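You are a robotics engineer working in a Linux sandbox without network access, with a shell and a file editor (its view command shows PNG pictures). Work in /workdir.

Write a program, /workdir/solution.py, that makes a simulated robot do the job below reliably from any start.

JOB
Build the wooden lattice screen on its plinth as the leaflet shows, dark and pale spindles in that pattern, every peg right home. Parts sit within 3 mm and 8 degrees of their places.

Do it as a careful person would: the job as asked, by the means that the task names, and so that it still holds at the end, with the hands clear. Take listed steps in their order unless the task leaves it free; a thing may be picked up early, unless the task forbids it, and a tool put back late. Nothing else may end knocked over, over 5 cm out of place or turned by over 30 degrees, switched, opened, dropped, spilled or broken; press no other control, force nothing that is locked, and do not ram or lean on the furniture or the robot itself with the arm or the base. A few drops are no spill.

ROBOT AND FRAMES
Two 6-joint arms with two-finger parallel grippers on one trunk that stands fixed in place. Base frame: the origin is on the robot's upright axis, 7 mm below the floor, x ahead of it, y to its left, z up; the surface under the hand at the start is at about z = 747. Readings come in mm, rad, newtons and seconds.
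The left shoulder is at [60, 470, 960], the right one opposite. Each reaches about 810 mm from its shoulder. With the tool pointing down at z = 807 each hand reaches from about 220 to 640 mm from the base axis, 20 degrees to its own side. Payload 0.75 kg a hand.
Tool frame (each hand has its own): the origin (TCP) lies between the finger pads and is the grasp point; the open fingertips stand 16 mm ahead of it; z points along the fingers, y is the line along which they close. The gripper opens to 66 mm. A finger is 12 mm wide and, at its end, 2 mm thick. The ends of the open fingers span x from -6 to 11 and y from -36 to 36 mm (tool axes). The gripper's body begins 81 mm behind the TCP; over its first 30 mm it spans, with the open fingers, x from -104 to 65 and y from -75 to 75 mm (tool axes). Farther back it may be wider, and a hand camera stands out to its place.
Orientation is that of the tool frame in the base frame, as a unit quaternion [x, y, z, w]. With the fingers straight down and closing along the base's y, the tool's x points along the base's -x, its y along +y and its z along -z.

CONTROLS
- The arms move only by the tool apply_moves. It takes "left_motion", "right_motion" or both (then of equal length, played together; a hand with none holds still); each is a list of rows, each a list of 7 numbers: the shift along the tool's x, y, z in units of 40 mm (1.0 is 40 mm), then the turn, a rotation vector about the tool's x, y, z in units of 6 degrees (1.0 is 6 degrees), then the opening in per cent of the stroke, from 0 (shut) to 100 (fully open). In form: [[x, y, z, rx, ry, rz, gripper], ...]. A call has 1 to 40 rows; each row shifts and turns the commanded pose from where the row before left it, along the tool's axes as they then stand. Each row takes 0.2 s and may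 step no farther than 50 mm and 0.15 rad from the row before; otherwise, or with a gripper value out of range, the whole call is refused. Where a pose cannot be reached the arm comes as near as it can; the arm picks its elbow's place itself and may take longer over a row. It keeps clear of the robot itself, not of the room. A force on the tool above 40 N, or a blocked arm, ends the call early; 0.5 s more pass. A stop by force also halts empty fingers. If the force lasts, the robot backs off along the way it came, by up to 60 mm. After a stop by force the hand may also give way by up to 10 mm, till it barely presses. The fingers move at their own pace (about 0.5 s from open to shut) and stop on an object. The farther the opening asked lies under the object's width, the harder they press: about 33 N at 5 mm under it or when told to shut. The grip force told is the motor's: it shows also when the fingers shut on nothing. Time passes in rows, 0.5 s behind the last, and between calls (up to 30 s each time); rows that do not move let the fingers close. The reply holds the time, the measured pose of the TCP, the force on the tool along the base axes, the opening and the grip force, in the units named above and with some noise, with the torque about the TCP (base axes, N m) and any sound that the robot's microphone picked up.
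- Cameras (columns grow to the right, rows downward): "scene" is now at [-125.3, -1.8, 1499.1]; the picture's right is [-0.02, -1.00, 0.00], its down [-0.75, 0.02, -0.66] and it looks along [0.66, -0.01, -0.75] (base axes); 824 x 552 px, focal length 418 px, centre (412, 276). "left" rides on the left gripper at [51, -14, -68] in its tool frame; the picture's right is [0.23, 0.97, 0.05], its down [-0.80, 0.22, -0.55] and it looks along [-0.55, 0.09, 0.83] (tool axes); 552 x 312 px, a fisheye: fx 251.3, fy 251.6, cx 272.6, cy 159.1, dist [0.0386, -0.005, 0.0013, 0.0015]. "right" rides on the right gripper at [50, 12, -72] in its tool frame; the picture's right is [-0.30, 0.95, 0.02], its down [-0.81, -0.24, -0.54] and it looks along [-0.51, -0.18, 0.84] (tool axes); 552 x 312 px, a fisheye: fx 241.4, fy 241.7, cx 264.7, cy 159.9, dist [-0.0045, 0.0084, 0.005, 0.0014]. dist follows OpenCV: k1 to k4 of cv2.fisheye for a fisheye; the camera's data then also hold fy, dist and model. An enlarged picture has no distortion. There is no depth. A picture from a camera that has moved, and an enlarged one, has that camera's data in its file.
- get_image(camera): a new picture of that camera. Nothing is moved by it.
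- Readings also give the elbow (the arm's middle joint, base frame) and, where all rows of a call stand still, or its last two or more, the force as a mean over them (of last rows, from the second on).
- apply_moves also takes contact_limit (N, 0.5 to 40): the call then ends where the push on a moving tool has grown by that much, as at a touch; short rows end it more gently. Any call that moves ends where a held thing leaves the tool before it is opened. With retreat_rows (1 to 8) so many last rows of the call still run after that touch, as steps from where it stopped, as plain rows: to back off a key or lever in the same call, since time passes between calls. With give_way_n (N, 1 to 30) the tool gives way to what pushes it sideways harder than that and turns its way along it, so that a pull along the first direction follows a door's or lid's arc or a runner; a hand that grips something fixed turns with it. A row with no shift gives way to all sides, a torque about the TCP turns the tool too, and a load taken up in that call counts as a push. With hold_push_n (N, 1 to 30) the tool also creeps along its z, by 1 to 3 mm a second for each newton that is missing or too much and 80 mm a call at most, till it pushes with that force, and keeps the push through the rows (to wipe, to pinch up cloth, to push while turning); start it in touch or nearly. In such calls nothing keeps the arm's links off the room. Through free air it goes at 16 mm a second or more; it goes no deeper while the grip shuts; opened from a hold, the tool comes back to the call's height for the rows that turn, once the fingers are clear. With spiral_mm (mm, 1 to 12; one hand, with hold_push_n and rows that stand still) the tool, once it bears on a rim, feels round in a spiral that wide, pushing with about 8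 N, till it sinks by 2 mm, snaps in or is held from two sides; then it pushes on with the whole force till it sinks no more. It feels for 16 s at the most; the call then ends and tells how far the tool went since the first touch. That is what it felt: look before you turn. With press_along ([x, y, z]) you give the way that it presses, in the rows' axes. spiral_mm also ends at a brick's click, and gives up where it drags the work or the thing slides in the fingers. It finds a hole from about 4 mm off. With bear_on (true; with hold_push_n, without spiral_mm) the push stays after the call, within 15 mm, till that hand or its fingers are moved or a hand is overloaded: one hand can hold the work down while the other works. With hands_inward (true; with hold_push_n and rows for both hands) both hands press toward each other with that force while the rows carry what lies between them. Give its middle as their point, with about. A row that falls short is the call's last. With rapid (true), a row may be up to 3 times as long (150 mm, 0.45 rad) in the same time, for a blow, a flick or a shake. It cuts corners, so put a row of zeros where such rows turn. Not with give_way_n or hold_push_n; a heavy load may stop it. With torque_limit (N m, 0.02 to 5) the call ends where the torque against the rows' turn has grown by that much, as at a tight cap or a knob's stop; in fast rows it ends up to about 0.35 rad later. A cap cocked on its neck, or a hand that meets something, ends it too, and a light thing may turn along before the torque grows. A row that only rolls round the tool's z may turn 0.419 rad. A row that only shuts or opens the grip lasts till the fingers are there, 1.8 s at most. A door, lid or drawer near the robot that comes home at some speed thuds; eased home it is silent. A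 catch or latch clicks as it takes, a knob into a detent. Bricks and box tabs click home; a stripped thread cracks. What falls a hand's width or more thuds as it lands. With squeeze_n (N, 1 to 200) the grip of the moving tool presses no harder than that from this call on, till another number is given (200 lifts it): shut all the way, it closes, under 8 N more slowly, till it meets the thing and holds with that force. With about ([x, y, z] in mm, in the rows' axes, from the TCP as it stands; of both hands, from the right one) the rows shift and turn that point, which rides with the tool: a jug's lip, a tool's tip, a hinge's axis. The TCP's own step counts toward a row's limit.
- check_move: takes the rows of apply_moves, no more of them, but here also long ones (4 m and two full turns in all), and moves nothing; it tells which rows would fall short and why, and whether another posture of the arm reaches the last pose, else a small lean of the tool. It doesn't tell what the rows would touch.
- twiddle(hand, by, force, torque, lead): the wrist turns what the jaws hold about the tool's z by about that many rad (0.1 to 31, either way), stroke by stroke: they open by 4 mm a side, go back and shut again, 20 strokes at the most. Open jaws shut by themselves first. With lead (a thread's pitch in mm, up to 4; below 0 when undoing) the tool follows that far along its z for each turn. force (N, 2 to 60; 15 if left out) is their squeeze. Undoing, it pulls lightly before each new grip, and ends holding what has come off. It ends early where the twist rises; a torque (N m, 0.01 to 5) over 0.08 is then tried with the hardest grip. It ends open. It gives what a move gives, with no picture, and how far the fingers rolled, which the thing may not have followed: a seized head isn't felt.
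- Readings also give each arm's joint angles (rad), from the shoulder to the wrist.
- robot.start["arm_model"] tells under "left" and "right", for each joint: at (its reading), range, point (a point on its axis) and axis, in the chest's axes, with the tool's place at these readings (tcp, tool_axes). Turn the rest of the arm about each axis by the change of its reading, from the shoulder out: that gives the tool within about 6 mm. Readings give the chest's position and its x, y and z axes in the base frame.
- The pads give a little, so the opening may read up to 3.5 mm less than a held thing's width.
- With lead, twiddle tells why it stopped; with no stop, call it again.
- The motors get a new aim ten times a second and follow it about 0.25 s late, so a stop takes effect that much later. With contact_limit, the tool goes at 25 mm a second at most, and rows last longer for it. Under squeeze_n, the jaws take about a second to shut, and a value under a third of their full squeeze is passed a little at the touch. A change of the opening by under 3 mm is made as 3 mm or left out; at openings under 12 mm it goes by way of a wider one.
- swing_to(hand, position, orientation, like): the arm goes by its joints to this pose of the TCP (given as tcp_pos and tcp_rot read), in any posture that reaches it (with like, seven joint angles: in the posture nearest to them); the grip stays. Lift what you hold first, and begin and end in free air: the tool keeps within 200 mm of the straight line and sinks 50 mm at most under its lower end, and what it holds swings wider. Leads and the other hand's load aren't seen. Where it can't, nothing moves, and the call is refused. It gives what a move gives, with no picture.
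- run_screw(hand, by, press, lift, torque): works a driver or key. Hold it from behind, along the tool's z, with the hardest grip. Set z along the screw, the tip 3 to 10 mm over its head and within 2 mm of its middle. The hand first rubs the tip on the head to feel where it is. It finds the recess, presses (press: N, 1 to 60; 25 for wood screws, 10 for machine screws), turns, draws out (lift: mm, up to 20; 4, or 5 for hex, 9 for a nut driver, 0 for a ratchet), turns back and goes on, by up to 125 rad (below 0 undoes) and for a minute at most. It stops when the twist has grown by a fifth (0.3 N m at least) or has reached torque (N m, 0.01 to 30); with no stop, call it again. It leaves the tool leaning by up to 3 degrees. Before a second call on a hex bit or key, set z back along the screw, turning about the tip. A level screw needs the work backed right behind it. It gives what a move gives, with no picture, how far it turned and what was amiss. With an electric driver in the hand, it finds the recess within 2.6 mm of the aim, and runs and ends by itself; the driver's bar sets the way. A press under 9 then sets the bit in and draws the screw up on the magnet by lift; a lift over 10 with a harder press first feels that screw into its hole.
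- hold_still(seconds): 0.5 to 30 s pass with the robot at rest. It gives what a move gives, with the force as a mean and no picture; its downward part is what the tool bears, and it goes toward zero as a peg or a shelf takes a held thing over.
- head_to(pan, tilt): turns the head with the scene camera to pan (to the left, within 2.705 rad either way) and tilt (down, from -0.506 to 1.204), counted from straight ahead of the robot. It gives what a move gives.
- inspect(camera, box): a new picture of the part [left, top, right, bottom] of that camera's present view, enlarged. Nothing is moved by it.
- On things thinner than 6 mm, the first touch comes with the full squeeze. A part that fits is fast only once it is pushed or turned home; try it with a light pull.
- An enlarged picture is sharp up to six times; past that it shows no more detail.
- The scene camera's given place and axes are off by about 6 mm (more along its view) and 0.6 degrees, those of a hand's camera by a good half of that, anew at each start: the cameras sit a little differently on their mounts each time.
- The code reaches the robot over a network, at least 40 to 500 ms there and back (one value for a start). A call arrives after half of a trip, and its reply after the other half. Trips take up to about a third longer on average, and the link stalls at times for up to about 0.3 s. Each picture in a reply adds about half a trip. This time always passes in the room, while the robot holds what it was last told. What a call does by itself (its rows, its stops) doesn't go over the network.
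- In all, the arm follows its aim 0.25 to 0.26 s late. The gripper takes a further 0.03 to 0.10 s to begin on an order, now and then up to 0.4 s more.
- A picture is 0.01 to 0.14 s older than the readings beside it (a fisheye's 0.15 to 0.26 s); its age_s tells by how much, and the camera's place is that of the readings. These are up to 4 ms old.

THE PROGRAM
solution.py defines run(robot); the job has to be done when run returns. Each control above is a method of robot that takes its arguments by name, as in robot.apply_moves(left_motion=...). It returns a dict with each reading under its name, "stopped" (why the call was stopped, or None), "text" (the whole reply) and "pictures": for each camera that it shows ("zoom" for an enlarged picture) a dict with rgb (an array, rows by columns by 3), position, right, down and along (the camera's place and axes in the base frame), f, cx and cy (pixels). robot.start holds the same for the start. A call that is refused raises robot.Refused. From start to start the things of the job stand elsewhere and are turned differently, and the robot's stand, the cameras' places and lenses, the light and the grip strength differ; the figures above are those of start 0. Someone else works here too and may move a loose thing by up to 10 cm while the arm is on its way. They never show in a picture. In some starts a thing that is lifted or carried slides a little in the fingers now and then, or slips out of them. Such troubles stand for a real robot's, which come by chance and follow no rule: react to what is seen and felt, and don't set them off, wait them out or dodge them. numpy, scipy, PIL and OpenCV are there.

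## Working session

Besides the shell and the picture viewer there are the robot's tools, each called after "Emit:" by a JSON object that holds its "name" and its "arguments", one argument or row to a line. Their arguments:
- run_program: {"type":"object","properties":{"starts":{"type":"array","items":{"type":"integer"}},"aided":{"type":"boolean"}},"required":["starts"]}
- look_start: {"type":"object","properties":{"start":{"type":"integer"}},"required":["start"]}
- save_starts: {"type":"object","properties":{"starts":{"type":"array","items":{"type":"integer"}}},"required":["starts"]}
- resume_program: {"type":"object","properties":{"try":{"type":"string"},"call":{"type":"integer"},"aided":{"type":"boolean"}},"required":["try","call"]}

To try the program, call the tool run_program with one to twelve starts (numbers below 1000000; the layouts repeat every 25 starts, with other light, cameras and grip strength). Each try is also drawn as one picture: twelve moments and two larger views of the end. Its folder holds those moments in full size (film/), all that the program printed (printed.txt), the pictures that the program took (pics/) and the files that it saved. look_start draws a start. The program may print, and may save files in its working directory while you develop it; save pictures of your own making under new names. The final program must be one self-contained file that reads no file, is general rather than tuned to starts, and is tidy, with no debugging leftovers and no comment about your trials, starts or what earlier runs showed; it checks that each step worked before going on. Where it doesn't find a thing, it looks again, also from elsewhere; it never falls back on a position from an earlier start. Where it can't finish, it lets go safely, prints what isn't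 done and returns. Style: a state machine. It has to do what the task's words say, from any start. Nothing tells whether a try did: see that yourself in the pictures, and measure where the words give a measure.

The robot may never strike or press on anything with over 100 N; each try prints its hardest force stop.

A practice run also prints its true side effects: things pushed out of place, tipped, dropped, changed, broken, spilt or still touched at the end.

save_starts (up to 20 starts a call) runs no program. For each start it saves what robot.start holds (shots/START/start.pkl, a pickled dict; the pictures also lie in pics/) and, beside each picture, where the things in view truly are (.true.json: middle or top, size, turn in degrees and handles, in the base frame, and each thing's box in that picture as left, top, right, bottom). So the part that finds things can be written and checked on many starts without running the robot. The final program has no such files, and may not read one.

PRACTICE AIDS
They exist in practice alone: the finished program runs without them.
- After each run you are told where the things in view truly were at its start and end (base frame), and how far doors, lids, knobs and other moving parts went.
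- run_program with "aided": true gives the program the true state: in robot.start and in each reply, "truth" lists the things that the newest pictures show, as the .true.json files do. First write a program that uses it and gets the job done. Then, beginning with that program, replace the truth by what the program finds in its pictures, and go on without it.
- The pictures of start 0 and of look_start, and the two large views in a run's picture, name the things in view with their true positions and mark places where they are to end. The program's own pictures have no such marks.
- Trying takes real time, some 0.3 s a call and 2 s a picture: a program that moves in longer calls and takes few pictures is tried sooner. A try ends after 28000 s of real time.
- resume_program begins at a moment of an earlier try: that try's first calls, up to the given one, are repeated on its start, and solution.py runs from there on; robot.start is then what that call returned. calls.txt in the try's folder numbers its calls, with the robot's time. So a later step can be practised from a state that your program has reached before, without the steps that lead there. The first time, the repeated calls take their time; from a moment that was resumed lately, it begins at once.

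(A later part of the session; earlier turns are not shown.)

```bash
cd /workdir && cat src/50_fitting.py src/60_leaflet.py src/62_finding.py
```

```text
# ---------------------------------------------------------------- fitting a shape to pictures

BINS = 8


class Edges:
    """The edges in a picture."""

    def __init__(self, rgb):
        red, green, blue = cv2.split(np.log(rgb.astype(np.float32) + 14))
        tones = cv2.merge([0.5 * (red + green), 2.2 * (red - green), green - blue])
        self.tones = blur(tones, 0.8)
        gx, gy = (cv2.Sobel(cv2.pyrDown(tones), -1, k, 1 - k) / 8 for k in (1, 0))
        xx, xy, yy = (sum(cv2.split(product)) for product in (gx * gx, gx * gy, gy * gy))
        angles = np.arange(BINS, dtype=np.float32) * np.pi / BINS
        across = [np.sqrt(c * c * xx + 2 * c * s * xy + s * s * yy + 1e-6)
                  for c, s in zip(np.cos(angles), np.sin(angles))]
        clear = [np.maximum(across[k] - 1.5 * across[k - BINS // 2], 0) for k in range(BINS)]
        floor = 0.02 + blur(np.sqrt(xx + yy), 4)
        self.clear = [np.uint8(255 * c / (c + floor)) for c in clear]
        self.maps = {}

    def near(self, u, v, normals, radius):
        """How clear an edge with the normal's direction lies within so many pixels of each pixel."""
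        if radius not in self.maps:
            disc = cv2.getStructuringElement(cv2.MORPH_ELLIPSE, (2 * (radius // 4) + 1,) * 2)
            self.maps[radius] = np.array([blur(cv2.dilate(c, disc), radius / 4) for c in self.clear])
        _, rows, columns = self.maps[radius].shape
        bins = np.round(np.arctan2(normals[..., 1], normals[..., 0]) * BINS / np.pi).astype(np.int32) % BINS
        u, v = (np.clip(w * 0.5 + 0.5, 0, n - 1).astype(np.int32) for w, n in ((u, columns), (v, rows)))
        return self.maps[radius].take((bins[..., None] * rows + v) * columns + u)


class Sight:
    """The outline of a shape in one view, and how it moves with the unknowns of a fit."""

    def __init__(self, view, shape, pose_of, x, solids):
        self.view, self.x = view, x
        pose = pose_of(x)
        points, tangents = shape.outline(local(pose, view.eye))
        seen = view.inside(view.project(carry(pose, points)), 4)
        seen[seen] = ~hidden(carry(pose, points[seen]), view.eye, np.vstack([solids, view.solids]))
        points, tangents, self.share = points[seen], tangents[seen], seen.mean()
        self.pixels, slope = jacobian(lambda x: view.project(carry(pose_of(x), points)).ravel(), x)
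        self.pixels, self.slope = self.pixels.reshape(-1, 2), slope.reshape(-1, 2, len(x))
        self.along = unit(view.project(carry(pose, points + 0.1 * tangents)) - self.pixels)
        self.normals = self.along[:, ::-1] * [1, -1]
        self.zoom = view.f / np.median(np.r_[norm(carry(pose, points) - view.eye), norm(pose[:3, 3] - view.eye)])

    def scores(self, xs, radius):
        """The summed clearness of the edges under the outline, for many values of the unknowns."""
        some = slice(None, None, len(self.pixels) // 120 + 1)
        steps = np.float32(xs - self.x).T
        u, v = (np.float32(self.pixels[some, k, None]) + np.float32(self.slope[some, k]) @ steps for k in (0, 1))
        return self.view.edges.near(u, v, self.normals[some], radius).sum(0) * some.step / 255

    def find_edges(self, search):
        """The clearest edges across the outline at each of its points: their offsets and their clearness."""
        offsets = np.arange(-search - 2, search + 3)
        grid = self.pixels[:, None] + offsets[:, None] * self.normals[:, None]
        colours = sum(cv2.remap(self.view.edges.tones, np.float32(grid + k * self.along[:, None]), None,
                                cv2.INTER_LINEAR, borderMode=cv2.BORDER_REPLICATE) for k in (-2, 0, 2)) / 3
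        steep = norm(colours[:, 2:] - colours[:, :-2])
        three = np.array([steep[:, :-2], steep[:, 1:-1], steep[:, 2:]])
        floor = 0.015 + 1.5 * np.percentile(steep, 40, axis=1, keepdims=True)
        clear = np.where(three.argmax(0) == 1, three[1] ** 2 / (three[1] ** 2 + floor ** 2), 0)
        clear *= np.sqrt(three[1] / (cv2.dilate(three[1], np.ones((1, 9))) + 1e-6))
        best = np.argsort(-clear, axis=1)[:, :4]
        self.offsets = np.take_along_axis(offsets[2:-2] + np.clip(peak_offset(three), -1, 1), best, 1)
        self.clear = np.take_along_axis(clear, best, 1)
        self.rate = (self.slope * self.normals[..., None]).sum(1)

    def misses(self, x, tolerance):
        """For each point, how far off its likeliest edge is, and how much that counts."""
        miss = self.offsets - (self.rate @ (x - self.x))[:, None]
        weight = self.clear / (1 + (miss / tolerance) ** 2) ** 2
        best = weight.argmax(1)[:, None]
        return np.take_along_axis(miss, best, 1)[:, 0], np.take_along_axis(weight, best, 1)[:, 0]


class Fit:
    """The pose in which a shape's outline lies best on the edges in some views.

    The start is in doubt by the spread: shifts, turns (degrees) and growth, in and about the frame given.
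    quality is the share of the outline that lies on edges, and share the part of it that is in sight.
    """

    def __init__(self, shape, start, spread, views, solids=np.zeros((0, 6, 4)), about=None):
        self.start, self.about = start, start if about is None else about
        spread = np.r_[spread, 0][:7] * np.array([1, 1, 1, *[np.pi / 180] * 3, 1])
        self.basis = np.diag(spread)[:, spread > 0]
        self.pose, self.quality, self.share, self.count, self.growth = start, 0.0, 0.0, 0, 1.0
        x = np.zeros(self.basis.shape[1])
        views = [view for view in views if view.inside(view.project(carry(start, shape.skin))).mean() > 0.1]

        def sights_at(x):
            sights = [Sight(view, shape, self.pose_of, x, solids) for view in views]
            return [sight for sight in sights if len(sight.pixels) >= 10]

        sights = sights_at(x)
        if sights:
            x = self.search(sights, x)
        for tolerances in ((5, 4, 3, 2), (2, 1.5, 1.5, 1.5)):
            self.sights = sights_at(x)
            if not self.sights:
                return
            for sight in self.sights:
                sight.find_edges(9)
            for tolerance in tolerances:
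                x = self.improve(x, tolerance)
        self.pose = self.pose_of(x)
        self.growth = norm(self.pose[:3, 0])
        self.pose[:3, :3] /= self.growth
        weights = np.concatenate([sight.misses(x, 2.5)[1] for sight in self.sights])
        self.quality, self.count = weights.mean(), len(weights)
        self.share = max(sight.share for sight in self.sights)
        self.strain = np.abs(x).max()
        self.x = x  # DEV
        self.each = np.array([sight.misses(x, 2.5)[1].mean() for sight in self.sights])  # DEV

    def pose_of(self, x):
        step = self.basis @ x
        return self.about @ frame(turn(step[3:6]) * (1 + step[6]), step[:3]) @ inverse(self.about) @ self.start

    @staticmethod
    def search(sights, x):
        """Tries many poses at random, and then others ever closer round the best of them."""
        dice = np.random.default_rng(0)
        moves = np.sqrt(np.max([(sight.slope ** 2).sum(1).mean(0) for sight in sights], 0)) + 1e-6
        count = sum(len(sight.pixels) for sight in sights)
        xs = np.vstack([x, 1.2 * dice.normal(size=(2500, len(x)))])
        for radius in (13, 13, 6, 6, 3, 3)[0 if moves.max() > 20 else 2:]:
            score = sum(sight.scores(xs, radius) for sight in sights) / count
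            best = xs[np.argsort(0.002 * (xs ** 2).sum(1) - score)[:30]]
            jitter = np.minimum(0.5 * radius / moves, 0.5)
            xs = np.vstack([best, np.repeat(best, 25, 0) + jitter * dice.normal(size=(750, len(x)))])
        return best[0]

    def improve(self, x, tolerance):
        self.normal, pull = np.eye(len(x)), -x
        for sight in self.sights:
            miss, weight = sight.misses(x, tolerance)
            weighed = sight.rate.T * weight / (1.5 + 0.25 * sight.zoom) ** 2
            self.normal, pull = self.normal + weighed @ sight.rate, pull + weighed @ miss
        return x + np.linalg.solve(self.normal, pull)
# ---------------------------------------------------------------- the leaflet

CARD = (800, 680)


def card_corners(view):
    """The corners of the white card in a view: top left, top right, bottom right, bottom left."""
    white = blur(view.rgb.min(2).astype(np.float32), 1)
    rows, columns = white.shape
    paper = np.percentile(white[rows // 3:-rows // 3, columns // 3:-columns // 3], 70)
    mask = cv2.morphologyEx((white > 0.8 * paper).astype(np.uint8), cv2.MORPH_CLOSE, np.ones((5, 5)))
    outlines = cv2.findContours(mask, cv2.RETR_EXTERNAL, cv2.CHAIN_APPROX_NONE)[0]
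    outline = max(outlines, key=cv2.contourArea)
    corners = cv2.approxPolyDP(cv2.convexHull(outline), 40, True)[:, 0].astype(float)
    if len(corners) != 4:
        return None
    corners = corners[np.argsort(heading((corners - corners.mean(0)).T))]
    sides = []
    for start, end in zip(corners, np.roll(corners, -1, 0)):
        near = np.abs((outline[:, 0] - start) @ (unit(end - start)[::-1] * [1, -1])) < 10
        du, dv, u, v = cv2.fitLine(outline[near], cv2.DIST_L1, 0, 0.01, 0.001).ravel()
        sides.append([dv, -du, du * v - dv * u])
    corners = np.cross(np.roll(sides, 1, 0), sides)
    return corners[:, :2] / corners[:, 2:]


def card_in_room(view, corners, z):
    """The corners of the card in the base frame: a rectangle whose lower edge rests at a height."""
    rays = view.rays(corners)
    points = rays * np.abs(np.linalg.svd((rays * [[1], [-1], [1], [-1]]).T)[2][-1])[:, None]
    return view.eye + points * (z - view.eye[2]) / points[2:, 2].mean()


def read_pattern(view, corners):
    """The tones of the spindles that the red arrows of steps 2, 4 and 6 carry: rows from below, left to right."""
    flat = cv2.getPerspectiveTransform(np.float32(corners), np.float32(np.array([[0, 0], [1, 0], [1, 1], [0, 1]]) * CARD))
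    card = cv2.warpPerspective(view.rgb, flat, CARD)
    card = card / (cv2.morphologyEx(cv2.medianBlur(card, 5), cv2.MORPH_CLOSE, np.ones((61, 61))) + 1.0)
    shades = []
    for step in (2, 4, 6):
        top, left = 68 + 200 * ((step - 1) // 4), 16 + 192 * ((step - 1) % 4)
        red, green, blue = cv2.split(card[top:top + 200, left:left + 192])
        arrows, yellow = blur(red - 2 * green + blue, 2)[55:], blur(green - blue, 2)
        row = []
        for _ in COLUMNS:
            u, v = cv2.minMaxLoc(arrows)[3]
            arrows[:, max(u - 12, 0):u + 12] = -1
            row.append((u, yellow[v + 15:v + 42, u].max()))
        shades.append([shade for _, shade in sorted(row)])
    ranked = np.sort(shades, axis=None)
    gap = np.diff(ranked).argmax()
    log("leaflet", ranked)
    if ranked[gap + 1] - ranked[gap] < 0.04:
        return None
    return [["pale" if shade > ranked[gap] else "dark" for shade in row] for row in shades]
# ---------------------------------------------------------------- finding the parts

QUARTER = np.pi / 2
FACES = {"plinth": [[(0, 0)]], "rack": [[(0, 0), (0, 2)]], "bar": [[(0, 0), (1, 0)]], "rail": [[(0, 0), (1, 0)]],
         "crest": [[(0, 0)], [(1, 0)], [(1, 2)]], "stile": [list(itertools.product(range(4), (0, 2)))]}
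SURE = {"plinth": 0.55, "rack": 0.48, "bar": 0.66, "rail": 0.66, "crest": 0.54, "stile": 0.56, "spindle": 0.55}
CORNERS = np.array(list(itertools.product((-1, 1), repeat=3)))


class Thing:
    """A part or a rack, where it was last seen."""

    def __init__(self, kind, shape, pose, tone=None):
        self.kind, self.shape, self.pose, self.tone = kind, shape, pose, tone

    @property
    def skin(self):
        return carry(self.pose, self.shape.skin)

    @property
    def middle(self):
        return carry(self.pose, (self.shape.skin.min(0) + self.shape.skin.max(0)) / 2)


def solids_of(things, margin=0.0):
    return np.vstack([np.zeros((0, 6, 4)), *(box_planes(t.pose, t.shape.boxes, margin) for t in things)])


def peaks(score, count, radius):
    """The cells of the highest peaks of a map."""
    tops = np.argwhere(score == cv2.dilate(score, np.ones((2 * radius + 1,) * 2)))
    return tops[np.argsort(-score[tuple(tops.T)])[:count]]


def resting(shape, axes):
    """The pose of a shape that is turned so and rests on the level z = 0, its middle over the origin."""
    points = shape.skin @ axes.T
    return frame(axes, -np.r_[(points.min(0) + points.max(0))[:2] / 2, points[:, 2].min()])


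class Silhouettes:
    """Where the scene camera sees wood instead of felt, drawn on the level of the mat."""

    def __init__(self, mat, views):
        self.chart = Chart(mat.pose, -mat.HALF - 40, mat.HALF + 40, 3.0)
        self.eye = local(mat.pose, views[0].eye)
        drawn = [self.chart.draw(view, blur(view.rgb, 2)) for view in views]
        seen = sum(mask for _, mask in drawn)
        logs = sum(log_colour(rgb) * mask[..., None] for rgb, mask in drawn) / np.maximum(seen, 1)[..., None]
        logs = logs - felt_colour(logs[seen > 0])
        self.wood = np.float32(np.where(seen > 0, np.clip(5 * (logs[..., 0] - logs[..., 1]) - 0.6, 0, 1), 0.5))

    def guesses(self, shape, rest, count):
        """The poses in which a resting shape would best explain them."""
        best, yaws = np.full(self.chart.shape, -1, np.float32), np.zeros(self.chart.shape)
        corners = carry(rest, shape.boxes[:, None, :3] + shape.boxes[:, None, 3:] * CORNERS)
        for band in np.array_split(np.arange(self.chart.shape[1]), 3):
            eye = self.eye - [-80, self.chart.low[1] + band.mean() * self.chart.cell, 0]
            wood = np.pad(self.wood, 63, constant_values=0.5)[:, band[0]:band[-1] + 127]
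            for yaw in np.radians(np.arange(0, 180, 3)):
                points = corners @ about_z(yaw).T
                points = eye[:2] + (points[..., :2] - eye[:2]) * eye[2] / (eye[2] - points[..., 2:])
                inner = np.zeros((127, 127), np.float32)
                for box in np.int32(16 * (63 + points[..., ::-1] / self.chart.cell)):
                    cv2.fillConvexPoly(inner, cv2.convexHull(box), 1, shift=4)
                rim = cv2.dilate(inner, np.ones((5, 5))) - inner
                score = cv2.matchTemplate(wood, inner / inner.sum() - 0.6 * rim / rim.sum(), cv2.TM_CCORR)
                yaws[:, band] = np.where(score > best[:, band], yaw, yaws[:, band])
                best[:, band] = np.maximum(score, best[:, band])
        return [frame(self.chart.pose[:3, :3] @ about_z(yaws[tuple(cell)]), self.chart.points(cell))
                for cell in peaks(best, count, 5)]


def overlaps(thing, others):
    return len(others) > 0 and (gaps(thing.skin, solids_of(others)).min(0) < 1).mean() > 0.25


def best_fit(fits):
    return max(fits, key=lambda fit: fit.quality)


def find_lying(kind, shape, silhouettes, views, known):
    """Yields the long things of a kind that lie on the mat, on whichever face."""
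    known = list(known)
    level = about_y(QUARTER * (kind == "stile"))
    spread = (7, 3, 1, 0, 0, 1.5, 0.03 * (kind == "plinth"))
    for faces in FACES[kind]:
        rests = [resting(shape, about_z(QUARTER * yaw) @ about_x(QUARTER * roll) @ level) for roll, yaw in faces]
        for guess in silhouettes.guesses(shape, rests[0], 12):
            if overlaps(Thing(kind, shape, guess @ rests[0]), known):
                continue
            fit = best_fit(Fit(shape, guess @ rest, spread, views, solids_of(known), about=guess) for rest in rests)
            if kind in ("bar", "rail") and fit.quality > 0.5:
                fit = best_fit(Fit(shape, fit.pose @ frame(position=(x * shape.scale, 0, 0)), (1, 1, 0.5, 0, 0, 0.5), views,
                                   solids_of(known)) for x in (-52, 0, 52))
            if fit.quality > SURE[kind] and fit.share > 0.45:
                known.append(Thing(kind, shape, fit.pose))
                known[-1].quality = fit.quality  # DEV
                yield known[-1]


def groove_pose(pose, scale, views):
    """A stile's pose, turned by quarters so that its x comes out of the face with the stripe down its middle."""
    poses, stripes = [pose @ frame(about_z(QUARTER * k)) for k in range(4)], []
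    across = (-8.5, -3, -1, 1, 3, 8.5)
    side = scale * np.array([[(12, y, z) for y in across] for z in np.linspace(60, 155, 12)])
    top = scale * np.array([[(x, y, 160) for y in across] for x in np.linspace(7, 10.5, 6)])
    for turned in poses:
        contrasts = [0.05]
        for view, (face, normal) in itertools.product(views, ((side, turned[:3, 0]), (top, turned[:3, 2]))):
            points, sight = carry(turned, face), unit(view.eye - carry(turned, face[-1, 2]))
            pixels = np.float32(view.project(points))
            seen = view.inside(pixels) & ~hidden(points.reshape(-1, 3), view.eye, view.solids).reshape(-1, 6)
            if sight @ normal > 0.2 and sight @ turned[:3, 0] > -0.4 and seen.all(1).sum() > 3:
                shades = cv2.remap(view.edges.tones, pixels, None, cv2.INTER_LINEAR)[seen.all(1), :, 0]
                steps = np.minimum(np.abs(shades - shades[:, :1]), np.abs(shades - shades[:, -1:]))
                contrasts.append(np.median(steps.max(1)))
        stripes.append(np.mean(contrasts))
    return poses[np.argmax(stripes)]


def poll(mat, views, images, heights):
    """The mean of images, one for each view, at the points over the mat. Returns it by height, and its chart."""
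    chart = Chart(mat.pose, -mat.HALF - 30, mat.HALF + [-60, 30], 3.0)
    votes, voters = np.zeros((2, len(heights), *chart.shape), np.float32)
    for view, image in zip(views, images):
        coarse = np.stack(np.meshgrid(*(np.arange(4, n, 8) for n in view.size)), -1)
        free = ~hidden(view.eye + 300 * view.rays(coarse.reshape(-1, 2)), view.eye, view.solids)
        free = cv2.resize(np.float32(free.reshape(coarse.shape[:2])), tuple(map(int, view.size)))
        image = cv2.merge([np.float32(image) * free, free])
        for k, height in enumerate(heights):
            drawn = chart.draw(view, image, height)[0]
            votes[k] += drawn[..., 0]
            voters[k] += drawn[..., 1]
    return (votes + 0.15) / (voters + 0.6), chart


def find_standing_stiles(shape, mat, views, known):
    """Yields the stiles that stand upright: where all views show dark wood at all heights."""
    known = list(known)
    dark = [(view.edges.tones[..., 0] < np.log(125)) & (view.edges.tones[..., 1] > 0.33) for view in views]
    votes, chart = poll(mat, views, dark, shape.scale * np.linspace(25, 170, 8))
    votes = blur(votes.mean(0), 2)
    for cell in peaks(votes, 8, 8):
        foot = chart.points(cell * 1.0, 17.5 * shape.scale)
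        if votes[tuple(cell)] < 0.45 or overlaps(Thing("stile", shape, frame(None, foot)), known):
            continue
        fit = best_fit(Fit(shape, frame(about_z(yaw), foot), (4, 4, 3, 0.7, 0.7, 12), views, solids_of(known))
                       for yaw in np.radians([0, 120, 240]))
        fit = Fit(shape, groove_pose(fit.pose, shape.scale, views), (1, 1, 1, 0.3, 0.3, 3), views, solids_of(known))
        log("stile", votes[tuple(cell)], fit.quality)
        if fit.quality > SURE["stile"]:
            known.append(Thing("stile", shape, fit.pose))
            yield known[-1]


def roundness(view, radius, z):
    """For every other pixel, how well the edges round it outline a ball at about a height."""
    pixels = np.stack(np.meshgrid(*(np.arange(0, n, 2) for n in view.size)), -1)
    rays = view.rays(pixels)
    middles = view.eye + rays * (z - view.eye[2]) / np.minimum(rays[..., 2:], -0.2)
    right = unit(np.cross(view.pose[:3, 1], rays))
    spans = [np.float32(view.project(middles + radius * way) - pixels) for way in (right, np.cross(rays, right))]
    total = np.zeros(pixels.shape[:2], np.float32)
    for angle in np.arange(16, dtype=np.float32) * np.pi / 8:
        c, s = np.cos(angle), np.sin(angle)
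        rim = np.float32(pixels) + c * spans[0] + s * spans[1]
        total += view.edges.near(rim[..., 0], rim[..., 1], np.array([c, s]), 6)
    return cv2.resize(total / (16 * 255), tuple(map(int, view.size)))


def belly_guesses(shape, mat, views, known, count):
    """The points over the mat at which most views show a ball the size of a spindle's belly."""
    heights = np.arange(10, 52, 4.0)
    votes, chart = poll(mat, views, [roundness(view, 10.8 * shape.scale, mat.z + 27) for view in views], heights)
    points = np.array([chart.points(cell * 1.0, heights[votes[:, cell[0], cell[1]].argmax()])
                       for cell in peaks(votes.max(0), 8 * count, 2)])
    return points[gaps(points, solids_of(known)).min(0) > 6][:count]


def spindles_near(shape, point, views, axes, shifts):
    """Of some directions and some shifts from a point, the poses of a spindle that best suit the views."""
    score = np.zeros((len(axes), len(shifts)))
    for view in views:
        if view.inside(view.project(point), 10) and not hidden(point[None], view.eye, view.solids)[0]:
            sight = unit(view.eye - point)
            z = axes * np.where(axes @ sight < 0, -1, 1)[:, None]
            y = unit(np.cross(z, sight))
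            outlines = shape.aspects[np.round(np.degrees(np.arccos(z @ sight)) / 10).astype(int)]
            points, tangents = (outlines[..., k:k + 3] @ np.stack([np.cross(y, z), y, z], 1) for k in (0, 3))
            pixels = view.project(point + points)
            normals = (view.project(point + points + 0.1 * tangents) - pixels)[..., ::-1] * [1, -1]
            moves = np.float32(view.project(point + shifts) - view.project(point))
            u, v = (np.float32(pixels[..., k, None]) + moves[:, k] for k in (0, 1))
            score += view.edges.near(u, v, normals, 4).mean(1) / 255
            core = point + axes[:, None] * shape.scale * np.array([0, -24, -17, 17, 24])[:, None]
            tones = cv2.remap(view.edges.tones, np.float32(view.project(core)), None, cv2.INTER_LINEAR)
            score -= 0.25 * np.minimum(norm(tones[:, 1:] - tones[:, :1]), 0.8).mean(1, keepdims=True)
    for _ in range(min(len(axes), 3)):
        axis, shift = np.unravel_index(score.argmax(), score.shape)
        yield frame(about_z(heading(axes[axis])) @ about_y(np.arccos(axes[axis, 2])), point + shifts[shift])
        score[np.abs(axes @ axes[axis]) > 0.85] = -np.inf


def tone_of(pose, views):
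    """Whether the spindle at a pose is dark or pale."""
    shades = []
    for view in views:
        pixel = view.project(pose[:3, 3])
        if view.inside(pixel, 6) and not hidden(pose[None, :3, 3], view.eye, view.solids)[0]:
            shades.append(np.median(cv2.getRectSubPix(view.rgb, (11, 11), tuple(pixel))[..., 1]))
    return "pale" if shades and np.median(shades) > 85 else "dark"


def find_spindles(shape, mat, views, known):
    """Yields the spindles that stand, lean or lie about, the doubtful ones last."""
    known, doubtful = list(known), []
    dice = np.random.default_rng(0)
    rises, turns = 1 - np.arange(300) / 300, 2.4 * np.arange(300)
    axes = np.c_[np.sqrt(1 - rises[:, None] ** 2) * np.c_[np.cos(turns), np.sin(turns)], rises]
    searches = [(UP[None], np.c_[1.3 * dice.normal(size=(600, 2)), np.linspace(-19, 5, 600)]),
                (axes, dice.normal(size=(30, 3)) * [1.1, 1.1, 1.8])]
    for point in belly_guesses(shape, mat, views, known, 100):
        if gaps(point[None], solids_of(known)).min() > 4:
            fit = best_fit(Fit(shape, pose, (1.5, 1.5, 1.5, 6, 6, 0), views, solids_of(known))
                           for search in searches for pose in spindles_near(shape, point, views, *search))
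            found = Thing("spindle", shape, fit.pose, tone_of(fit.pose, views))
            found.quality = fit.quality; QS.append(fit.quality)  # DEV
            if fit.quality > SURE["spindle"] and not overlaps(found, known):
                known.append(found)
                yield found
            elif fit.quality > SURE["spindle"] - 0.04:
                doubtful.append((fit.quality, found))
    for _, found in sorted(doubtful, key=lambda pair: -pair[0]):
        if not overlaps(found, known):
            known.append(found)
            yield found
QS = []  # DEV
```

```bash
cd /workdir && cat exp/dev.py exp/e_cal.py tools/build.py tools/lib.py tools/c2.py tools/c3.py tools/c4.py; python3 tools/ls_starts.py | head -80
```

```text
# ---- dev only
import os, pickle, time, traceback, sys
np.set_printoptions(precision=2, suppress=True, linewidth=220)
class Recorder:
    def __init__(s, robot):
        s._r = robot; s.start = robot.start; s.Refused = robot.Refused; s.n = 0; s.clock = 0; s.truth = robot.start.get('truth')
        s._f = open('rec.pkl', 'wb'); s._put('start', {}, robot.start)
    def _put(s, name, kw, r):
        if isinstance(r, dict):
            s.clock = r.get('clock', s.clock); s.truth = r.get('truth', s.truth)
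            r = dict(r); r['pictures'] = {k: {a: b for a, b in v.items() if a != 'rgb'} for k, v in r.get('pictures', {}).items()}
        pickle.dump((s.n, name, kw, r), s._f); s._f.flush()
    def __getattr__(s, name):
        if name.startswith('_'): raise AttributeError(name)
        def call(**kw):
            s.n += 1
            try: r = getattr(s._r, name)(**kw)
            except s.Refused as e:
                s._put(name, kw, str(e)); log('REFUSED', name, str(e)[:200]); raise
            s._put(name, kw, r)
            if r.get('stopped'): log('STOPPED', r['stopped'])
            for l in r['text'].split('\n'):
                if name not in ('inspect', 'get_image') and not l.startswith(('left_', 'right_', 'clock', 'chest', 'head pan', 'left joints allow', 'right joints allow')): log('TEXT', l)
            return r
        return call
REC = None
LOG = None
def log(*a):
    global LOG
    if LOG is None: LOG = open('out.txt', 'w') if REC is not None and isinstance(REC, Recorder) else sys.stdout
    print('[%d %.0fs]' % (REC.n, REC.clock) if REC else '', *a, file=LOG, flush=True)
def dev_wrap(fn):
    def run(robot):
        global REC
        REC = Recorder(robot); t0 = time.time()
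        try: fn(REC)
        except Exception: log(traceback.format_exc()); print('EXC', traceback.format_exc()[-300:])
        log('real %.0f s, cpu %.0f s' % (time.time() - t0, time.process_time()))
    return run
class _P(pickle.Pickler):
    def persistent_id(s, o):
        if isinstance(o, Recorder): return 'robot'
        if isinstance(o, type) and globals().get(o.__name__) is o and o.__module__ == __name__: return 'class:' + o.__name__
class _U(pickle.Unpickler):
    def persistent_load(s, k): return REC if k == 'robot' else globals()[k[6:]]
def save_state(obj, name=None):
    with open(name or 'state_%d.pkl' % REC.n, 'wb') as f: _P(f).dump(obj)
def load_state(path):
    with open(path, 'rb') as f: return _U(f).load()
def overlay(view, items, g=0.75):
    im=(255*(view.rgb/255.)**g).astype(np.uint8).copy()
    for it in items:
        if isinstance(it, Fit):
            for s in getattr(it,'sights',[]):
                if s.view is view:
                    x=it.x; w=s.misses(x,2.5)[1]
                    for p,k in zip(s.pixels+s.slope@(x-s.x),w): cv2.circle(im,tuple((p*8).astype(int)),10,(0,255,255) if k>.4 else (255,0,0),-1,cv2.LINE_AA,3)
        else:
            shape,pose=it[:2]; P,_=shape.outline(local(pose,view.eye))
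            for p in view.project(carry(pose,P)):
                if abs(p).max()<3000: cv2.circle(im,tuple((p*8).astype(int)),8,it[2] if len(it)>2 else (0,255,255),-1,cv2.LINE_AA,3)
    return im
def deg6(d): return d*[1,1,1,57.3,57.3,57.3]
View.__getstate__=lambda s:{k:v for k,v in s.__dict__.items() if k!='edges'}
# (along, across, height, lean, veer, roll)
HIGH = [(-270, 370, 350), (-70, 480, 345), (50, 320, 345), (-170, 170, 340)]
LOW = [(-60, 100, 120, 10, 0, 50), (-170, 60, 90, 5, 0, -40), (-60, 30, 110, 25, 0, 140), (-160, 20, 150, 30, 30, 20), (-130, 90, 110, -15, -40, -40)]
def high(a,pose,u,v,h):
    eye=carry(pose,[u,-a.sign*v,h]); point=carry(pose,[-70,-a.sign*320,20])
    for k in range(30):
        f=a.vantages(eye+10*k*unit((a.shoulder+[200,0,0]-eye)*[1,1,0]),point)
        if f: return f[0]
def setup(robot):
    head=Head(robot); arms=[Arm(robot,'left'),Arm(robot,'right')]
    for a in arms:
        a.swing(a.leaning(np.r_[a.pose[:2,3],1110],10)); a.swing(a.rest)
    pose=find_mat(head.overview(),750.)
    mosaic=[head.look(carry(pose,[u,v,0]),130) for v in (300,0,-300) for u in (-130,110)]
    leaf=[head.look(carry(pose,[300,0,0]),260)]+[head.look(carry(pose,[u,v,0]),100) for u in (200,350) for v in (-100,100)]
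    mat=Mat(pose,mosaic); S=[]; V=[]
    for a in arms:
        def note(view):
            m=mat.locate(view,(45,6,3),30); view.located=m is not None; V.append(view)
            log(a.side,a.joints,None if m is None else len(m[0]))
            if m is not None: S.append((view,*m))
        for u,v,h in HIGH:
            a.swing(high(a,pose,u,v,h)); a.read(robot.hold_still(seconds=0.5))
            note(a.look())
        a.swing(a.leaning(carry(pose,[-120,-a.sign*90,260]),15))
        for u,v,h,lean,veer,roll in LOW:
            a.swing(a.leaning(carry(pose,[u,-a.sign*v,h]),lean,veer,roll)); a.read(robot.hold_still(seconds=0.5)); note(a.look())
        a.swing(a.leaning(carry(pose,[-150,-a.sign*120,300]),15)); a.swing(a.rest)
    z=calibrate(head,arms,mat,S)
    for v in mosaic+leaf+[head.whole]: v.pose=head.true_camera(v.read_pose)
    mat=Mat(find_mat(head.whole,z),mosaic)
    log('z',z,'head',head.error[:3],head.error[3:]*57.3)
    for a in arms: log(a.offsets*57.3,a.mount_error[:3],a.mount_error[3:]*57.3)
    D=[]
    for v in V:
        v.pose=v.owner.true_camera(v.read_pose) if not v.located else v.pose
        p0=v.pose; m=mat.locate(v,(3,3),30); D.append(step_between(p0,v.pose)*[1,1,1,57.3,57.3,57.3])
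    log('resid',np.sqrt((np.array(D)**2).mean(0)),np.median(np.abs(D),0))
    return head,arms,mat,mosaic,V,leaf
import sys,glob,re
# build.py final | build.py dev [exp.py]
mode=sys.argv[1]
parts=[open(f).read().strip('\n') for f in sorted(glob.glob('/workdir/src/*.py'))]
s='\n\n\n'.join(parts)+'\n'
if mode=='final':
    s=''.join(l for l in s.splitlines(True) if not l.lstrip().startswith('log(') and '# DEV' not in l)
else:
    s+='\n\n'+open('/workdir/exp/dev.py').read()
    for f in sys.argv[2:]: s+='\n\n'+open(f).read()
    s+='\nrun = dev_wrap(run)\n'
compile(s,'solution.py','exec')
open('/workdir/solution.py','w').write(s)
# exec this: gives all of src + dev in the caller's globals
import glob
for _f in sorted(glob.glob('/workdir/src/*.py'))+['/workdir/exp/dev.py']:
    exec(compile(open(_f).read(),_f,'exec'),globals())
def save(img,name='a'): cv2.imwrite('/workdir/tmp/%s.png'%name,np.ascontiguousarray(img[...,::-1]) if img.ndim==3 else img)
def tile(ims,cols,scale=1):
    h=max(i.shape[0] for i in ims); w=max(i.shape[1] for i in ims)
    ims=[np.dstack([i]*3) if i.ndim==2 else i for i in ims]
    ims=[np.pad(i,((0,h-i.shape[0]),(0,w-i.shape[1]),(0,0))) for i in ims]
    ims+= [ims[0]*0]*(-len(ims)%cols)
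    g=np.vstack([np.hstack(ims[k:k+cols]) for k in range(0,len(ims),cols)])
    return g if scale==1 else cv2.resize(g,None,fx=scale,fy=scale,interpolation=cv2.INTER_AREA)
def gamma(im,g=0.6): return (255*(im/255.)**g).astype(np.uint8)
def rectify(v,origin,ex,ey,xr,yr,res,grid=10,g=0.7):
    xs=np.arange(xr[0],xr[1],res); ys=np.arange(yr[0],yr[1],res)
    P=origin+xs[None,:,None]*ex+ys[:,None,None]*ey
    im=gamma(cv2.remap(v.rgb,v.project(P).astype(np.float32),None,cv2.INTER_CUBIC),g).copy()
    o=im.copy()
    for x in np.arange(np.ceil(xr[0]/grid)*grid,xr[1],grid):
        c=int(round((x-xr[0])/res)); cv2.line(o,(c,0),(c,len(ys)),(0,255,255) if x else (255,0,0),1)
    for y in np.arange(np.ceil(yr[0]/grid)*grid,yr[1],grid):
        c=int(round((y-yr[0])/res)); cv2.line(o,(0,c),(len(xs),c),(0,255,255) if y else (255,0,0),1)
    im=cv2.addWeighted(im,.7,o,.3,0)
    st=grid*(1 if grid/res>=28 else 2)
    for x in np.arange(np.ceil(xr[0]/st)*st,xr[1],st): cv2.putText(im,'%d'%x,(int((x-xr[0])/res)+1,10),0,.35,(255,255,0))
    for y in np.arange(np.ceil(yr[0]/st)*st,yr[1],st): cv2.putText(im,'%d'%y,(0,int((y-yr[0])/res)-1),0,.35,(255,255,0))
    return im
def records(d):
    out=[]
    with open('/workdir/runs/%s/rec.pkl'%d,'rb') as f:
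        while True:
            try: out.append(pickle.load(f))
            except EOFError: return out
def tcp_of(r,side):
    x,y,z,w=unit(r[side+'_tcp_rot']); return frame(turn(unit([x,y,z])*2*np.arctan2(norm([x,y,z]),w)),r[side+'_tcp_pos'])
def truth_of(d,last=True):
    th={}
    for r in records(d):
        if isinstance(r[3],dict):
            for t in r[3].get('truth',[]) or []: th[(t['name'],tuple(t['centre']))]=t
    return list(th.values())
def crop(v,p,r,size=200,im=None):
    c=v.project(p); k=size/(2*r*v.f/norm(p-v.eye)); M=np.array([[k,0,size/2-k*c[0]],[0,k,size/2-k*c[1]]])
    return cv2.warpAffine(v.rgb if im is None else im,M,(size,size),flags=cv2.INTER_CUBIC)
exec(open('/workdir/tools/lib.py').read())
for d in sorted(glob.glob('runs/016*')):
    head,arms,mat,mosaic,V,leaf=load_state(d+'/survey.pkl')
    v=leaf[0]; c=card_corners(v); _l=log; log=lambda *a:None; p=read_pattern(v,c); log=_l
    head.error=np.zeros(6); z=750.
    for a in arms: a.offsets=np.zeros(6); a.mount_error=np.zeros(6)
    out=[]
    for searches,doubt in (((45,6,3),30),((15,3),10),None,None)[:2]:
        for v in mosaic+leaf+V+[head.whole]: v.pose=v.owner.true_camera(v.read_pose)
        mat=Mat(find_mat(head.whole,z),mosaic)
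        S=[(v,*m) for v in V if (m:=mat.locate(v,searches,doubt))]
        z=calibrate(head,arms,mat,S); out.append((sum(s[0].owner is arms[0] for s in S),sum(s[0].owner is arms[1] for s in S),round(float(z),1)))
    for v in mosaic+leaf+V+[head.whole]: v.pose=v.owner.true_camera(v.read_pose)
    mat=Mat(find_mat(head.whole,z),mosaic); D=[]
    for v in V:
        p0=v.pose
        if mat.locate(v,(5,3),1.5): D.append(deg6(step_between(p0,v.pose)))
    T=truth_of(d[5:]); pl=[t for t in T if 'plinth' in t['name']][0]
    print(d[9:],p and ' '.join(''.join(t[0] for t in r) for r in p),out,pl['centre'][2]-pl['size'][2]/2,np.sqrt((np.array(D)**2).mean(0)),len(T))
    save_state((head,arms,mat,mosaic,V,leaf),d+'/survey2.pkl')
exec(open('/workdir/tools/lib.py').read())
_o=[]
def log(*a): print(*[np.round(x,2) for x in a[1:]],end=' ')
for st in sys.argv[1:]:
    d='016_start'+st
    head,arms,mat,mosaic,V,leaf=load_state('runs/%s/survey2.pkl'%d); T=truth_of(d)
    t0=time.time(); S=Silhouettes(mat,mosaic); high=V[:4]+V[9:13]; views=mosaic+high
    s=0.96; sh=make_shapes(s)
    pl=next(find_lying('plinth',sh['plinth'],S,mosaic,[]))
    f=Fit(sh['plinth'],pl.pose,(1,1,1,0,0,.3,.03),mosaic+V); s*=f.growth; sh=make_shapes(s); K=[Thing('plinth',sh['plinth'],f.pose)]
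    for kind,n in (('rack',2),('rail',1),('crest',1),('bar',2)): K+=list(itertools.islice(find_lying(kind,sh[kind],S,mosaic,K),n))
    print('==',st,'%.3f'%s,*['%s %.2f'%(t.kind,t.quality) for t in K[1:]],'%.1fs'%(time.time()-t0))
    def near(p,name):
        t=min((t for t in T if name in t['name']),key=lambda t:norm(p-t['centre'])); return t,norm(p-t['centre'])
    for t in itertools.islice(find_standing_stiles(sh['stile'],mat,views,K),2):
        if t: K.append(t); tt,e=near(t.middle,'stile'); print('   err %.0f yaw err %.0f'%(e,np.degrees(wrap(heading(t.pose[:3,0])-np.radians(tt['yaw'])))))
    save_state(K,'runs/%s/things.pkl'%d)
exec(open('/workdir/tools/lib.py').read())
for st in sys.argv[1:]:
    d='016_start'+st
    head,arms,mat,mosaic,V,leaf=load_state('runs/%s/survey2.pkl'%d); T=truth_of(d); K=load_state('runs/%s/things.pkl'%d)
    views=mosaic+V[:4]+V[9:13]; sh=make_shapes(K[0].shape.scale)
    A=np.array([t.middle for t in K if t.kind in('plinth','stile')]); B=np.array([min((t['centre'] for t in T),key=lambda c:norm(a-c)) for a in A])
    M=cv2.estimateAffinePartial2D(np.float32(B[:,:2]),np.float32(A[:,:2]),method=cv2.LMEDS)[0]
    for t in T: t['p']=np.r_[M@np.r_[t['centre'][:2],1],t['centre'][2]+(A-B)[:,2].mean()]
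    t0=time.time(); QS.clear(); F=list(itertools.islice(find_spindles(sh['spindle'],mat,views,K),12)); out=[]
    for t in T:
        if 'spindle' in t['name']:
            f=min(F,key=lambda f:norm(f.middle-t['p'])); e=norm(f.middle-t['p']); dt=np.degrees(np.arccos(abs(f.pose[2,2])))-min(t['tilt'],180-t['tilt'])
            if e>3 or abs(dt)>3 or f.tone[0]!=t['name'][0]: out.append((t['name'],t['centre'],round(e),round(dt)))
    q=np.array(QS); print(st,len(F),len(q),'min true %.2f max false %.2f'%(min(f.quality for f in F),np.r_[q[q<=SURE['spindle']],0].max()),out,'%.0fs'%(time.time()-t0))
    save_state(K+F,'runs/%s/things2.pkl'%d)
--- 0 16
   grooved stil [370, 269, 857] [23, 23, 189] -106.0 0;   grooved stil [433, -358, 857] [23, 23, 189] 70.0 0;   screen plint [482, -7, 768] [302, 94, 23] -71.0 0;   turned bar [319, -167, 766] [234, 19, 19] 95.0 0;   turned bar [369, -30, 766] [234, 19, 19] -79.0 0;
   [20.0, 20.0, 55.0] d(277,270) d(384,-278) d(478,-262) d(552,-251) d*90(575,-252) p(264,327) p(399,386) p(406,247) p(440,-401) p(483,256) p(601,-390)
--- 1 16
   grooved stil [326, -353, 846] [24, 24, 197] -102.0 0;   grooved stil [646, 281, 846] [24, 24, 197] -100.0 0;   screen plint [514, -31, 754] [315, 98, 24] -110.0 0;   turned bar [333, -1, 752] [244, 20, 20] 77.0 0;   turned bar [375, -27, 752] [244, 20, 20] 71.0 0;
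   [21.0, 21.0, 57.0] d(299,-302)z770 d(406,-433)z770 d*29(408,-271) d(440,232)z770 d*72(490,-295) p(293,-384)z770 p*61(342,-263) p*90(467,309) p(501,252) p(518,334)z770 p(674,213)z770
--- 2 16
   grooved stil [340, -452, 854] [24, 24, 200] 117.0 0;   grooved stil [404, 206, 854] [24, 24, 200] 71.0 0;   screen plint [476, -135, 760] [320, 100, 24] -92.0 0;   turned bar [300, -224, 758] [248, 20, 20] -98.0 0;   turned bar [348, -120, 758] [248, 20, 20] -78.0 0;
   [21.0, 21.0, 58.0] d(291,140) d*90(308,-343) d(368,-506) d(409,-433) d(423,-349) p(253,-431) p(383,273) p(437,-541) p(446,132) p(497,231) p(569,179)
--- 3 16
   grooved stil [377, -433, 849] [24, 24, 197] -90.0 0;   grooved stil [506, 193, 849] [24, 24, 197] 155.0 0;   screen plint [542, -109, 757] [314, 98, 24] -97.0 0;   turned bar [376, -59, 755] [243, 20, 20] 83.0 0;   turned bar [441, -57, 755] [243, 20, 20] 65.0 0;
   [21.0, 21.0, 57.0] d(325,-312) d(421,-335) d(441,258) d(495,-349) d(519,-403) p(285,-355) p(463,-504) p(510,293) p*71(543,137) p(563,327) p(629,144)
--- 4 16
   grooved stil [584, -270, 839] [22, 22, 185] 83.0 0;   grooved stil [592, 378, 839] [22, 22, 185] 111.0 0;   screen plint [522, 20, 752] [296, 92, 22] 72.0 0;   turned bar [319, 31, 750] [229, 18, 18] 85.0 0;   turned bar [404, 5, 750] [229, 18, 18] 83.0 0;
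   [19.0, 19.0, 54.0] d(305,317)z768 d(370,-255)z768 d(435,-219)z768 d(450,-304) d(525,-229)z768 p(350,354)z768 p(401,-386)z768 p(434,426)z768 p*69(481,274) p(527,317) p*90(568,-388)
--- 5 16
   grooved stil [420, -358, 862] [24, 24, 198] -16.0 0;   grooved stil [525, 384, 862] [24, 24, 198] -78.0 0;   screen plint [491, 23, 769] [316, 99, 24] -76.0 0;   turned bar [314, 5, 767] [245, 20, 20] 94.0 0;   turned bar [364, -14, 767] [245, 20, 20] 91.0 0;
   [21.0, 21.0, 57.0] d*90(287,277) d(427,-251) d*90(539,-230) d(556,-331) d*90(604,-187) p*90(341,405) p(380,327) p(401,413) p(438,-409) p*95(487,-290) p(520,285)
--- 6 16
   grooved stil [360, 297, 855] [23, 23, 191] 108.0 0;   grooved stil [480, -313, 855] [23, 23, 191] -74.0 0;   screen plint [512, 55, 765] [306, 96, 23] -89.0 0;   turned bar [318, -75, 763] [237, 19, 19] -67.0 0;   turned bar [372, 62, 763] [237, 19, 19] 106.0 0;
   [20.0, 20.0, 55.0] d(311,297) d(379,-291) d(524,-217) d*82(584,-184) d(594,-225) p*90(318,405) p*90(384,415) p(400,-344) p(471,389) p(487,340) p(587,-371)
--- 7 16
   grooved stil [561, -307, 844] [23, 23, 195] 155.0 0;   grooved stil [634, 293, 844] [23, 23, 195] 26.0 0;   screen plint [485, -23, 752] [312, 98, 23] -110.0 0;   turned bar [328, -45, 750] [242, 20, 20] -89.0 0;   turned bar [382, 4, 750] [242, 20, 20] 84.0 0;
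   [20.0, 20.0, 57.0] d*57(383,-252) d(421,-416)z768 d(434,270) d*44(469,-320) d(551,268) p(324,334)z768 p(368,-415)z768 p(425,-303) p(480,401)z768 p(492,269) p*90(536,-420)
--- 8 16
   grooved stil [396, 317, 852] [24, 24, 200] 77.0 0;   grooved stil [481, -301, 852] [24, 24, 200] 139.0 0;   screen plint [559, 45, 758] [319, 100, 24] -97.0 0;   turned bar [338, 36, 756] [247, 20, 20] -74.0 0;   turned bar [415, 8, 756] [247, 20, 20] -70.0 0;
   [21.0, 21.0, 58.0] d(432,-269) d(480,-215) d(523,-369) d(559,-285) d*90(617,434) p(372,341) p(382,-298) p(441,442) p(475,372) p(535,373) p(589,-343)
--- 9 16
   grooved stil [335, -421, 857] [23, 23, 195] -180.0 0;   grooved stil [387, 217, 857] [23, 23, 195] 75.0 0;   screen plint [515, -140, 765] [311, 97, 23] -101.0 0;   turned bar [265, -72, 763] [241, 19, 19] -99.0 0;   turned bar [371, -44, 763] [241, 19, 19] -128.0 0;
   [20.0, 20.0, 56.0] d(395,161) d(413,-535) d(456,-419) d(472,-370) d(526,-457) p(337,-518) p*90(338,179) p(448,285) p(459,152) p*90(487,293) p(550,-485)
--- 10 16
   grooved stil [346, 345, 845] [23, 23, 191] 49.0 0;   grooved stil [523, -305, 845] [23, 23, 191] 84.0 0;   screen plint [532, 62, 755] [305, 95, 23] -83.0 0;   turned bar [326, 54, 753] [237, 19, 19] -90.0 0;   turned bar [407, 50, 753] [237, 19, 19] 98.0 0;
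   [20.0, 20.0, 55.0] d(426,-254)z771 d*90(499,404) d(538,-264) d*90(538,447) d(613,-221) p(264,351)z771 p(421,400) p*90(449,459) p(475,327) p(496,-338)z771 p(662,-320)z771
--- 11 16
   grooved stil [531, -330, 849] [23, 23, 189] 15.0 0;   grooved stil [576, 361, 849] [23, 23, 189] 39.0 0;   screen plint [563, 17, 760] [302, 95, 23] -79.0 0;   turned bar [388, -74, 758] [234, 19, 19] 88.0 0;   turned bar [453, -41, 758] [234, 19, 19] 85.0 0;
   [20.0, 20.0, 55.0] d*64(411,238) d*50(543,-244) d(578,-245) d(590,-361) d(607,-321) p(395,364) p(424,418) p(448,305) p(494,-375) p(545,278) p(710,-369)
--- 12 16
   grooved stil [331, -510, 856] [23, 23, 189] 59.0 0;   grooved stil [646, 109, 856] [23, 23, 189] -109.0 0;   screen plint [473, -196, 768] [302, 94, 23] -108.0 0;   turned bar [246, -318, 766] [234, 19, 19] 81.0 0;   turned bar [381, -211, 766] [234, 19, 19] -106.0 0;
   [20.0, 20.0, 55.0] d*90(429,-477) d(451,123) d(460,-536) d(470,-486) d(505,-522) p(313,-560) p(374,183) p*90(476,-597) p(504,105) p(511,202) p*90(592,126)
--- 13 16
   grooved stil [384, -377, 856] [24, 24, 200] -86.0 0;   grooved stil [403, 259, 856] [24, 24, 200] -119.0 0;   screen plint [496, -4, 762] [319, 100, 24] -82.0 0;   turned bar [334, -68, 760] [247, 20, 20] 90.0 0;   turned bar [393, -13, 760] [247, 20, 20] 91.0 0;
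   [21.0, 21.0, 58.0] d(450,-431) d(454,-276) d(583,-363) d(595,334) d(601,281) p(456,359) p(464,-371) p(548,-341) p(550,304) p(585,-415) p(612,238)
--- 14 16
   grooved stil [335, -338, 855] [22, 22, 186] 7.0 0;   grooved stil [448, 258, 855] [22, 22, 186] -55.0 0;   screen plint [499, -32, 768] [297, 93, 22] -93.0 0;   turned bar [267, -110, 766] [230, 19, 19] -98.0 0;   turned bar [341, -66, 766] [230, 19, 19] -103.0 0;
   [19.0, 19.0, 54.0] d(308,-300) d(354,-417) d*90(408,-330) d*90(443,-296) d(451,212) p(277,-403) p*93(395,-284) p*90(464,359) p(481,345) p(573,220) p(587,268)
--- 15 16
   grooved stil [354, -359, 856] [23, 23, 190] -109.0 0;   grooved stil [565, 282, 856] [23, 23, 190] -98.0 0;   screen plint [458, -45, 766] [304, 95, 23] -105.0 0;   turned bar [303, -48, 764] [236, 19, 19] 79.0 0;   turned bar [360, -63, 764] [236, 19, 19] 73.0 0;
   [20.0, 20.0, 55.0] d(322,-323) d(357,289) d(418,-428) d(493,-429) d(505,-302) p*90(342,361) p(387,-292) p(403,393) p(426,251) p*74(495,199) p(550,-370)
--- 16 16
   grooved stil [371, 289, 862] [24, 24, 198] 13.0 0;   grooved stil [585, -253, 862] [24, 24, 198] 147.0 0;   screen plint [540, 21, 769] [317, 99, 24] -79.0 0;   turned bar [299, 4, 767] [245, 20, 20] 104.0 0;   turned bar [363, 57, 767] [245, 20, 20] 90.0 0;
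   [21.0, 21.0, 57.0] d(387,-268) d(445,-228) d(448,-292) d(506,-259) d*90(558,426) p(261,329) p(296,-303) p(387,418) p(444,350) p(476,-352) p*90(493,413)
--- 17 16
   grooved stil [421, 386, 846] [23, 23, 192] -146.0 0;   grooved stil [649, -253, 846] [23, 23, 192] 66.0 0;   screen plint [566, 109, 756] [307, 96, 23] -70.0 0;   turned bar [376, 54, 754] [238, 19, 19] -81.0 0;   turned bar [431, 72, 754] [238, 19, 19] 95.0 0;
   [20.0, 20.0, 56.0] d(473,-174) d(505,-245) d(526,-198) d*90(587,-164) d(616,425) p(376,-225) p(458,502) p*90(475,430) p(503,530)z762 p(557,-269) p(563,406)
--- 18 16
   grooved stil [298, 371, 855] [24, 24, 199] 112.0 0;   grooved stil [315, -231, 855] [24, 24, 199] -88.0 0;   screen plint [422, 95, 762] [317, 99, 24] -73.0 0;   turned bar [253, 83, 760] [246, 20, 20] -86.0 0;   turned bar [308, 102, 760] [246, 20, 20] -81.0 0;
   [21.0, 21.0, 57.0] d(272,-226) d(353,-322) d(391,-262) d(452,-215) d*90(457,488) p(232,445) p(287,-336) p(337,397) p(343,516) p*59(351,323) p(360,-204)
--- 19 16
   grooved stil [288, -425, 852] [24, 24, 196] -110.0 0;   grooved stil [302, 198, 852] [24, 24, 196] 94.0 0;   screen plint [403, -109, 760] [313, 98, 24] -96.0 0;   turned bar [231, -70, 758] [243, 20, 20] 95.0 0;   turned bar [283, -102, 758] [243, 20, 20] 88.0 0;
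   [21.0, 21.0, 57.0] d(236,208) d(297,-265) d(351,-355) d*90(414,-339) d(439,196) p(270,255) p(353,-417) p(368,125) p(369,-445) p(435,118) p(452,-414)
--- 20 16
   grooved stil [487, -455, 855] [23, 23, 192] 104.0 0;   grooved stil [637, 124, 855] [23, 23, 192] 33.0 0;   screen plint [487, -200, 765] [306, 96, 23] -95.0 0;   turned bar [293, -133, 763] [237, 19, 19] 76.0 0;   turned bar [354, -171, 763] [237, 19, 19] 69.0 0;
   [20.0, 20.0, 55.0] d(290,-443) d(338,-593) d(358,-491) d(413,-475) d*90(478,137) p(256,-493) p(399,203) p(431,-569) p*61(508,39) p(519,213) p*90(597,28)
--- 21 16
   grooved stil [393, 242, 854] [23, 23, 195] -29.0 0;   grooved stil [411, -375, 854] [23, 23, 195] -78.0 0;   screen plint [485, -10, 762] [312, 98, 23] -102.0 0;   turned bar [275, -268, 760] [242, 20, 20] -91.0 0;   turned bar [314, -11, 760] [242, 20, 20] -89.0 0;
   [20.0, 20.0, 57.0] d(341,285) d(487,-359) d(531,-320) d*90(556,-401) d(595,-309) p(402,406) p(427,-424) p(483,-416) p(511,329) p(525,278) p(559,245)
--- 22 16
   grooved stil [363, -373, 853] [23, 23, 191] -87.0 0;   grooved stil [525, 302, 853] [23, 23, 191] -89.0 0;   screen plint [470, -12, 764] [305, 95, 23] 97.0 0;   turned bar [275, -33, 762] [236, 19, 19] 91.0 0;   turned bar [336, -54, 762] [236, 19, 19] 85.0 0;
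   [20.0, 20.0, 55.0] d(294,242) d(336,-293) d*45(422,-273) d(439,-369) d*90(547,-322) p(250,306) p(342,356) p(381,-456) p(390,213) p(457,-407) p(475,213)
--- 23 16
   grooved stil [308, 306, 853] [24, 24, 198] -166.0 0;   grooved stil [451, -302, 853] [24, 24, 198] -85.0 0;   screen plint [458, 39, 760] [316, 99, 24] -63.0 0;   turned bar [327, 18, 758] [245, 20, 20] 110.0 0;   turned bar [373, 6, 758] [245, 20, 20] 105.0 0;
   [21.0, 21.0, 57.0] d(338,280) d(465,-213) d(544,-331) d(576,-190) d(589,-290) p(429,406) p(443,331) p(451,-380) p*90(474,-298) p(502,342) p(552,319)
--- 24 16
   grooved stil [456, -355, 859] [24, 24, 198] -101.0 0;   grooved stil [553, 378, 859] [24, 24, 198] -76.0 0;   screen plint [519, 10, 766] [316, 99, 24] -81.0 0;   turned bar [339, -4, 764] [245, 20, 20] 97.0 0;   turned bar [432, -4, 764] [245, 20, 20] 98.0 0;
   [21.0, 21.0, 57.0] d(293,251) d(434,-248) d*90(494,-348) d(565,-316) d*90(633,-233) p(263,338) p(308,330) p(397,252) p(404,-378) p(485,336) p(640,-375)
```

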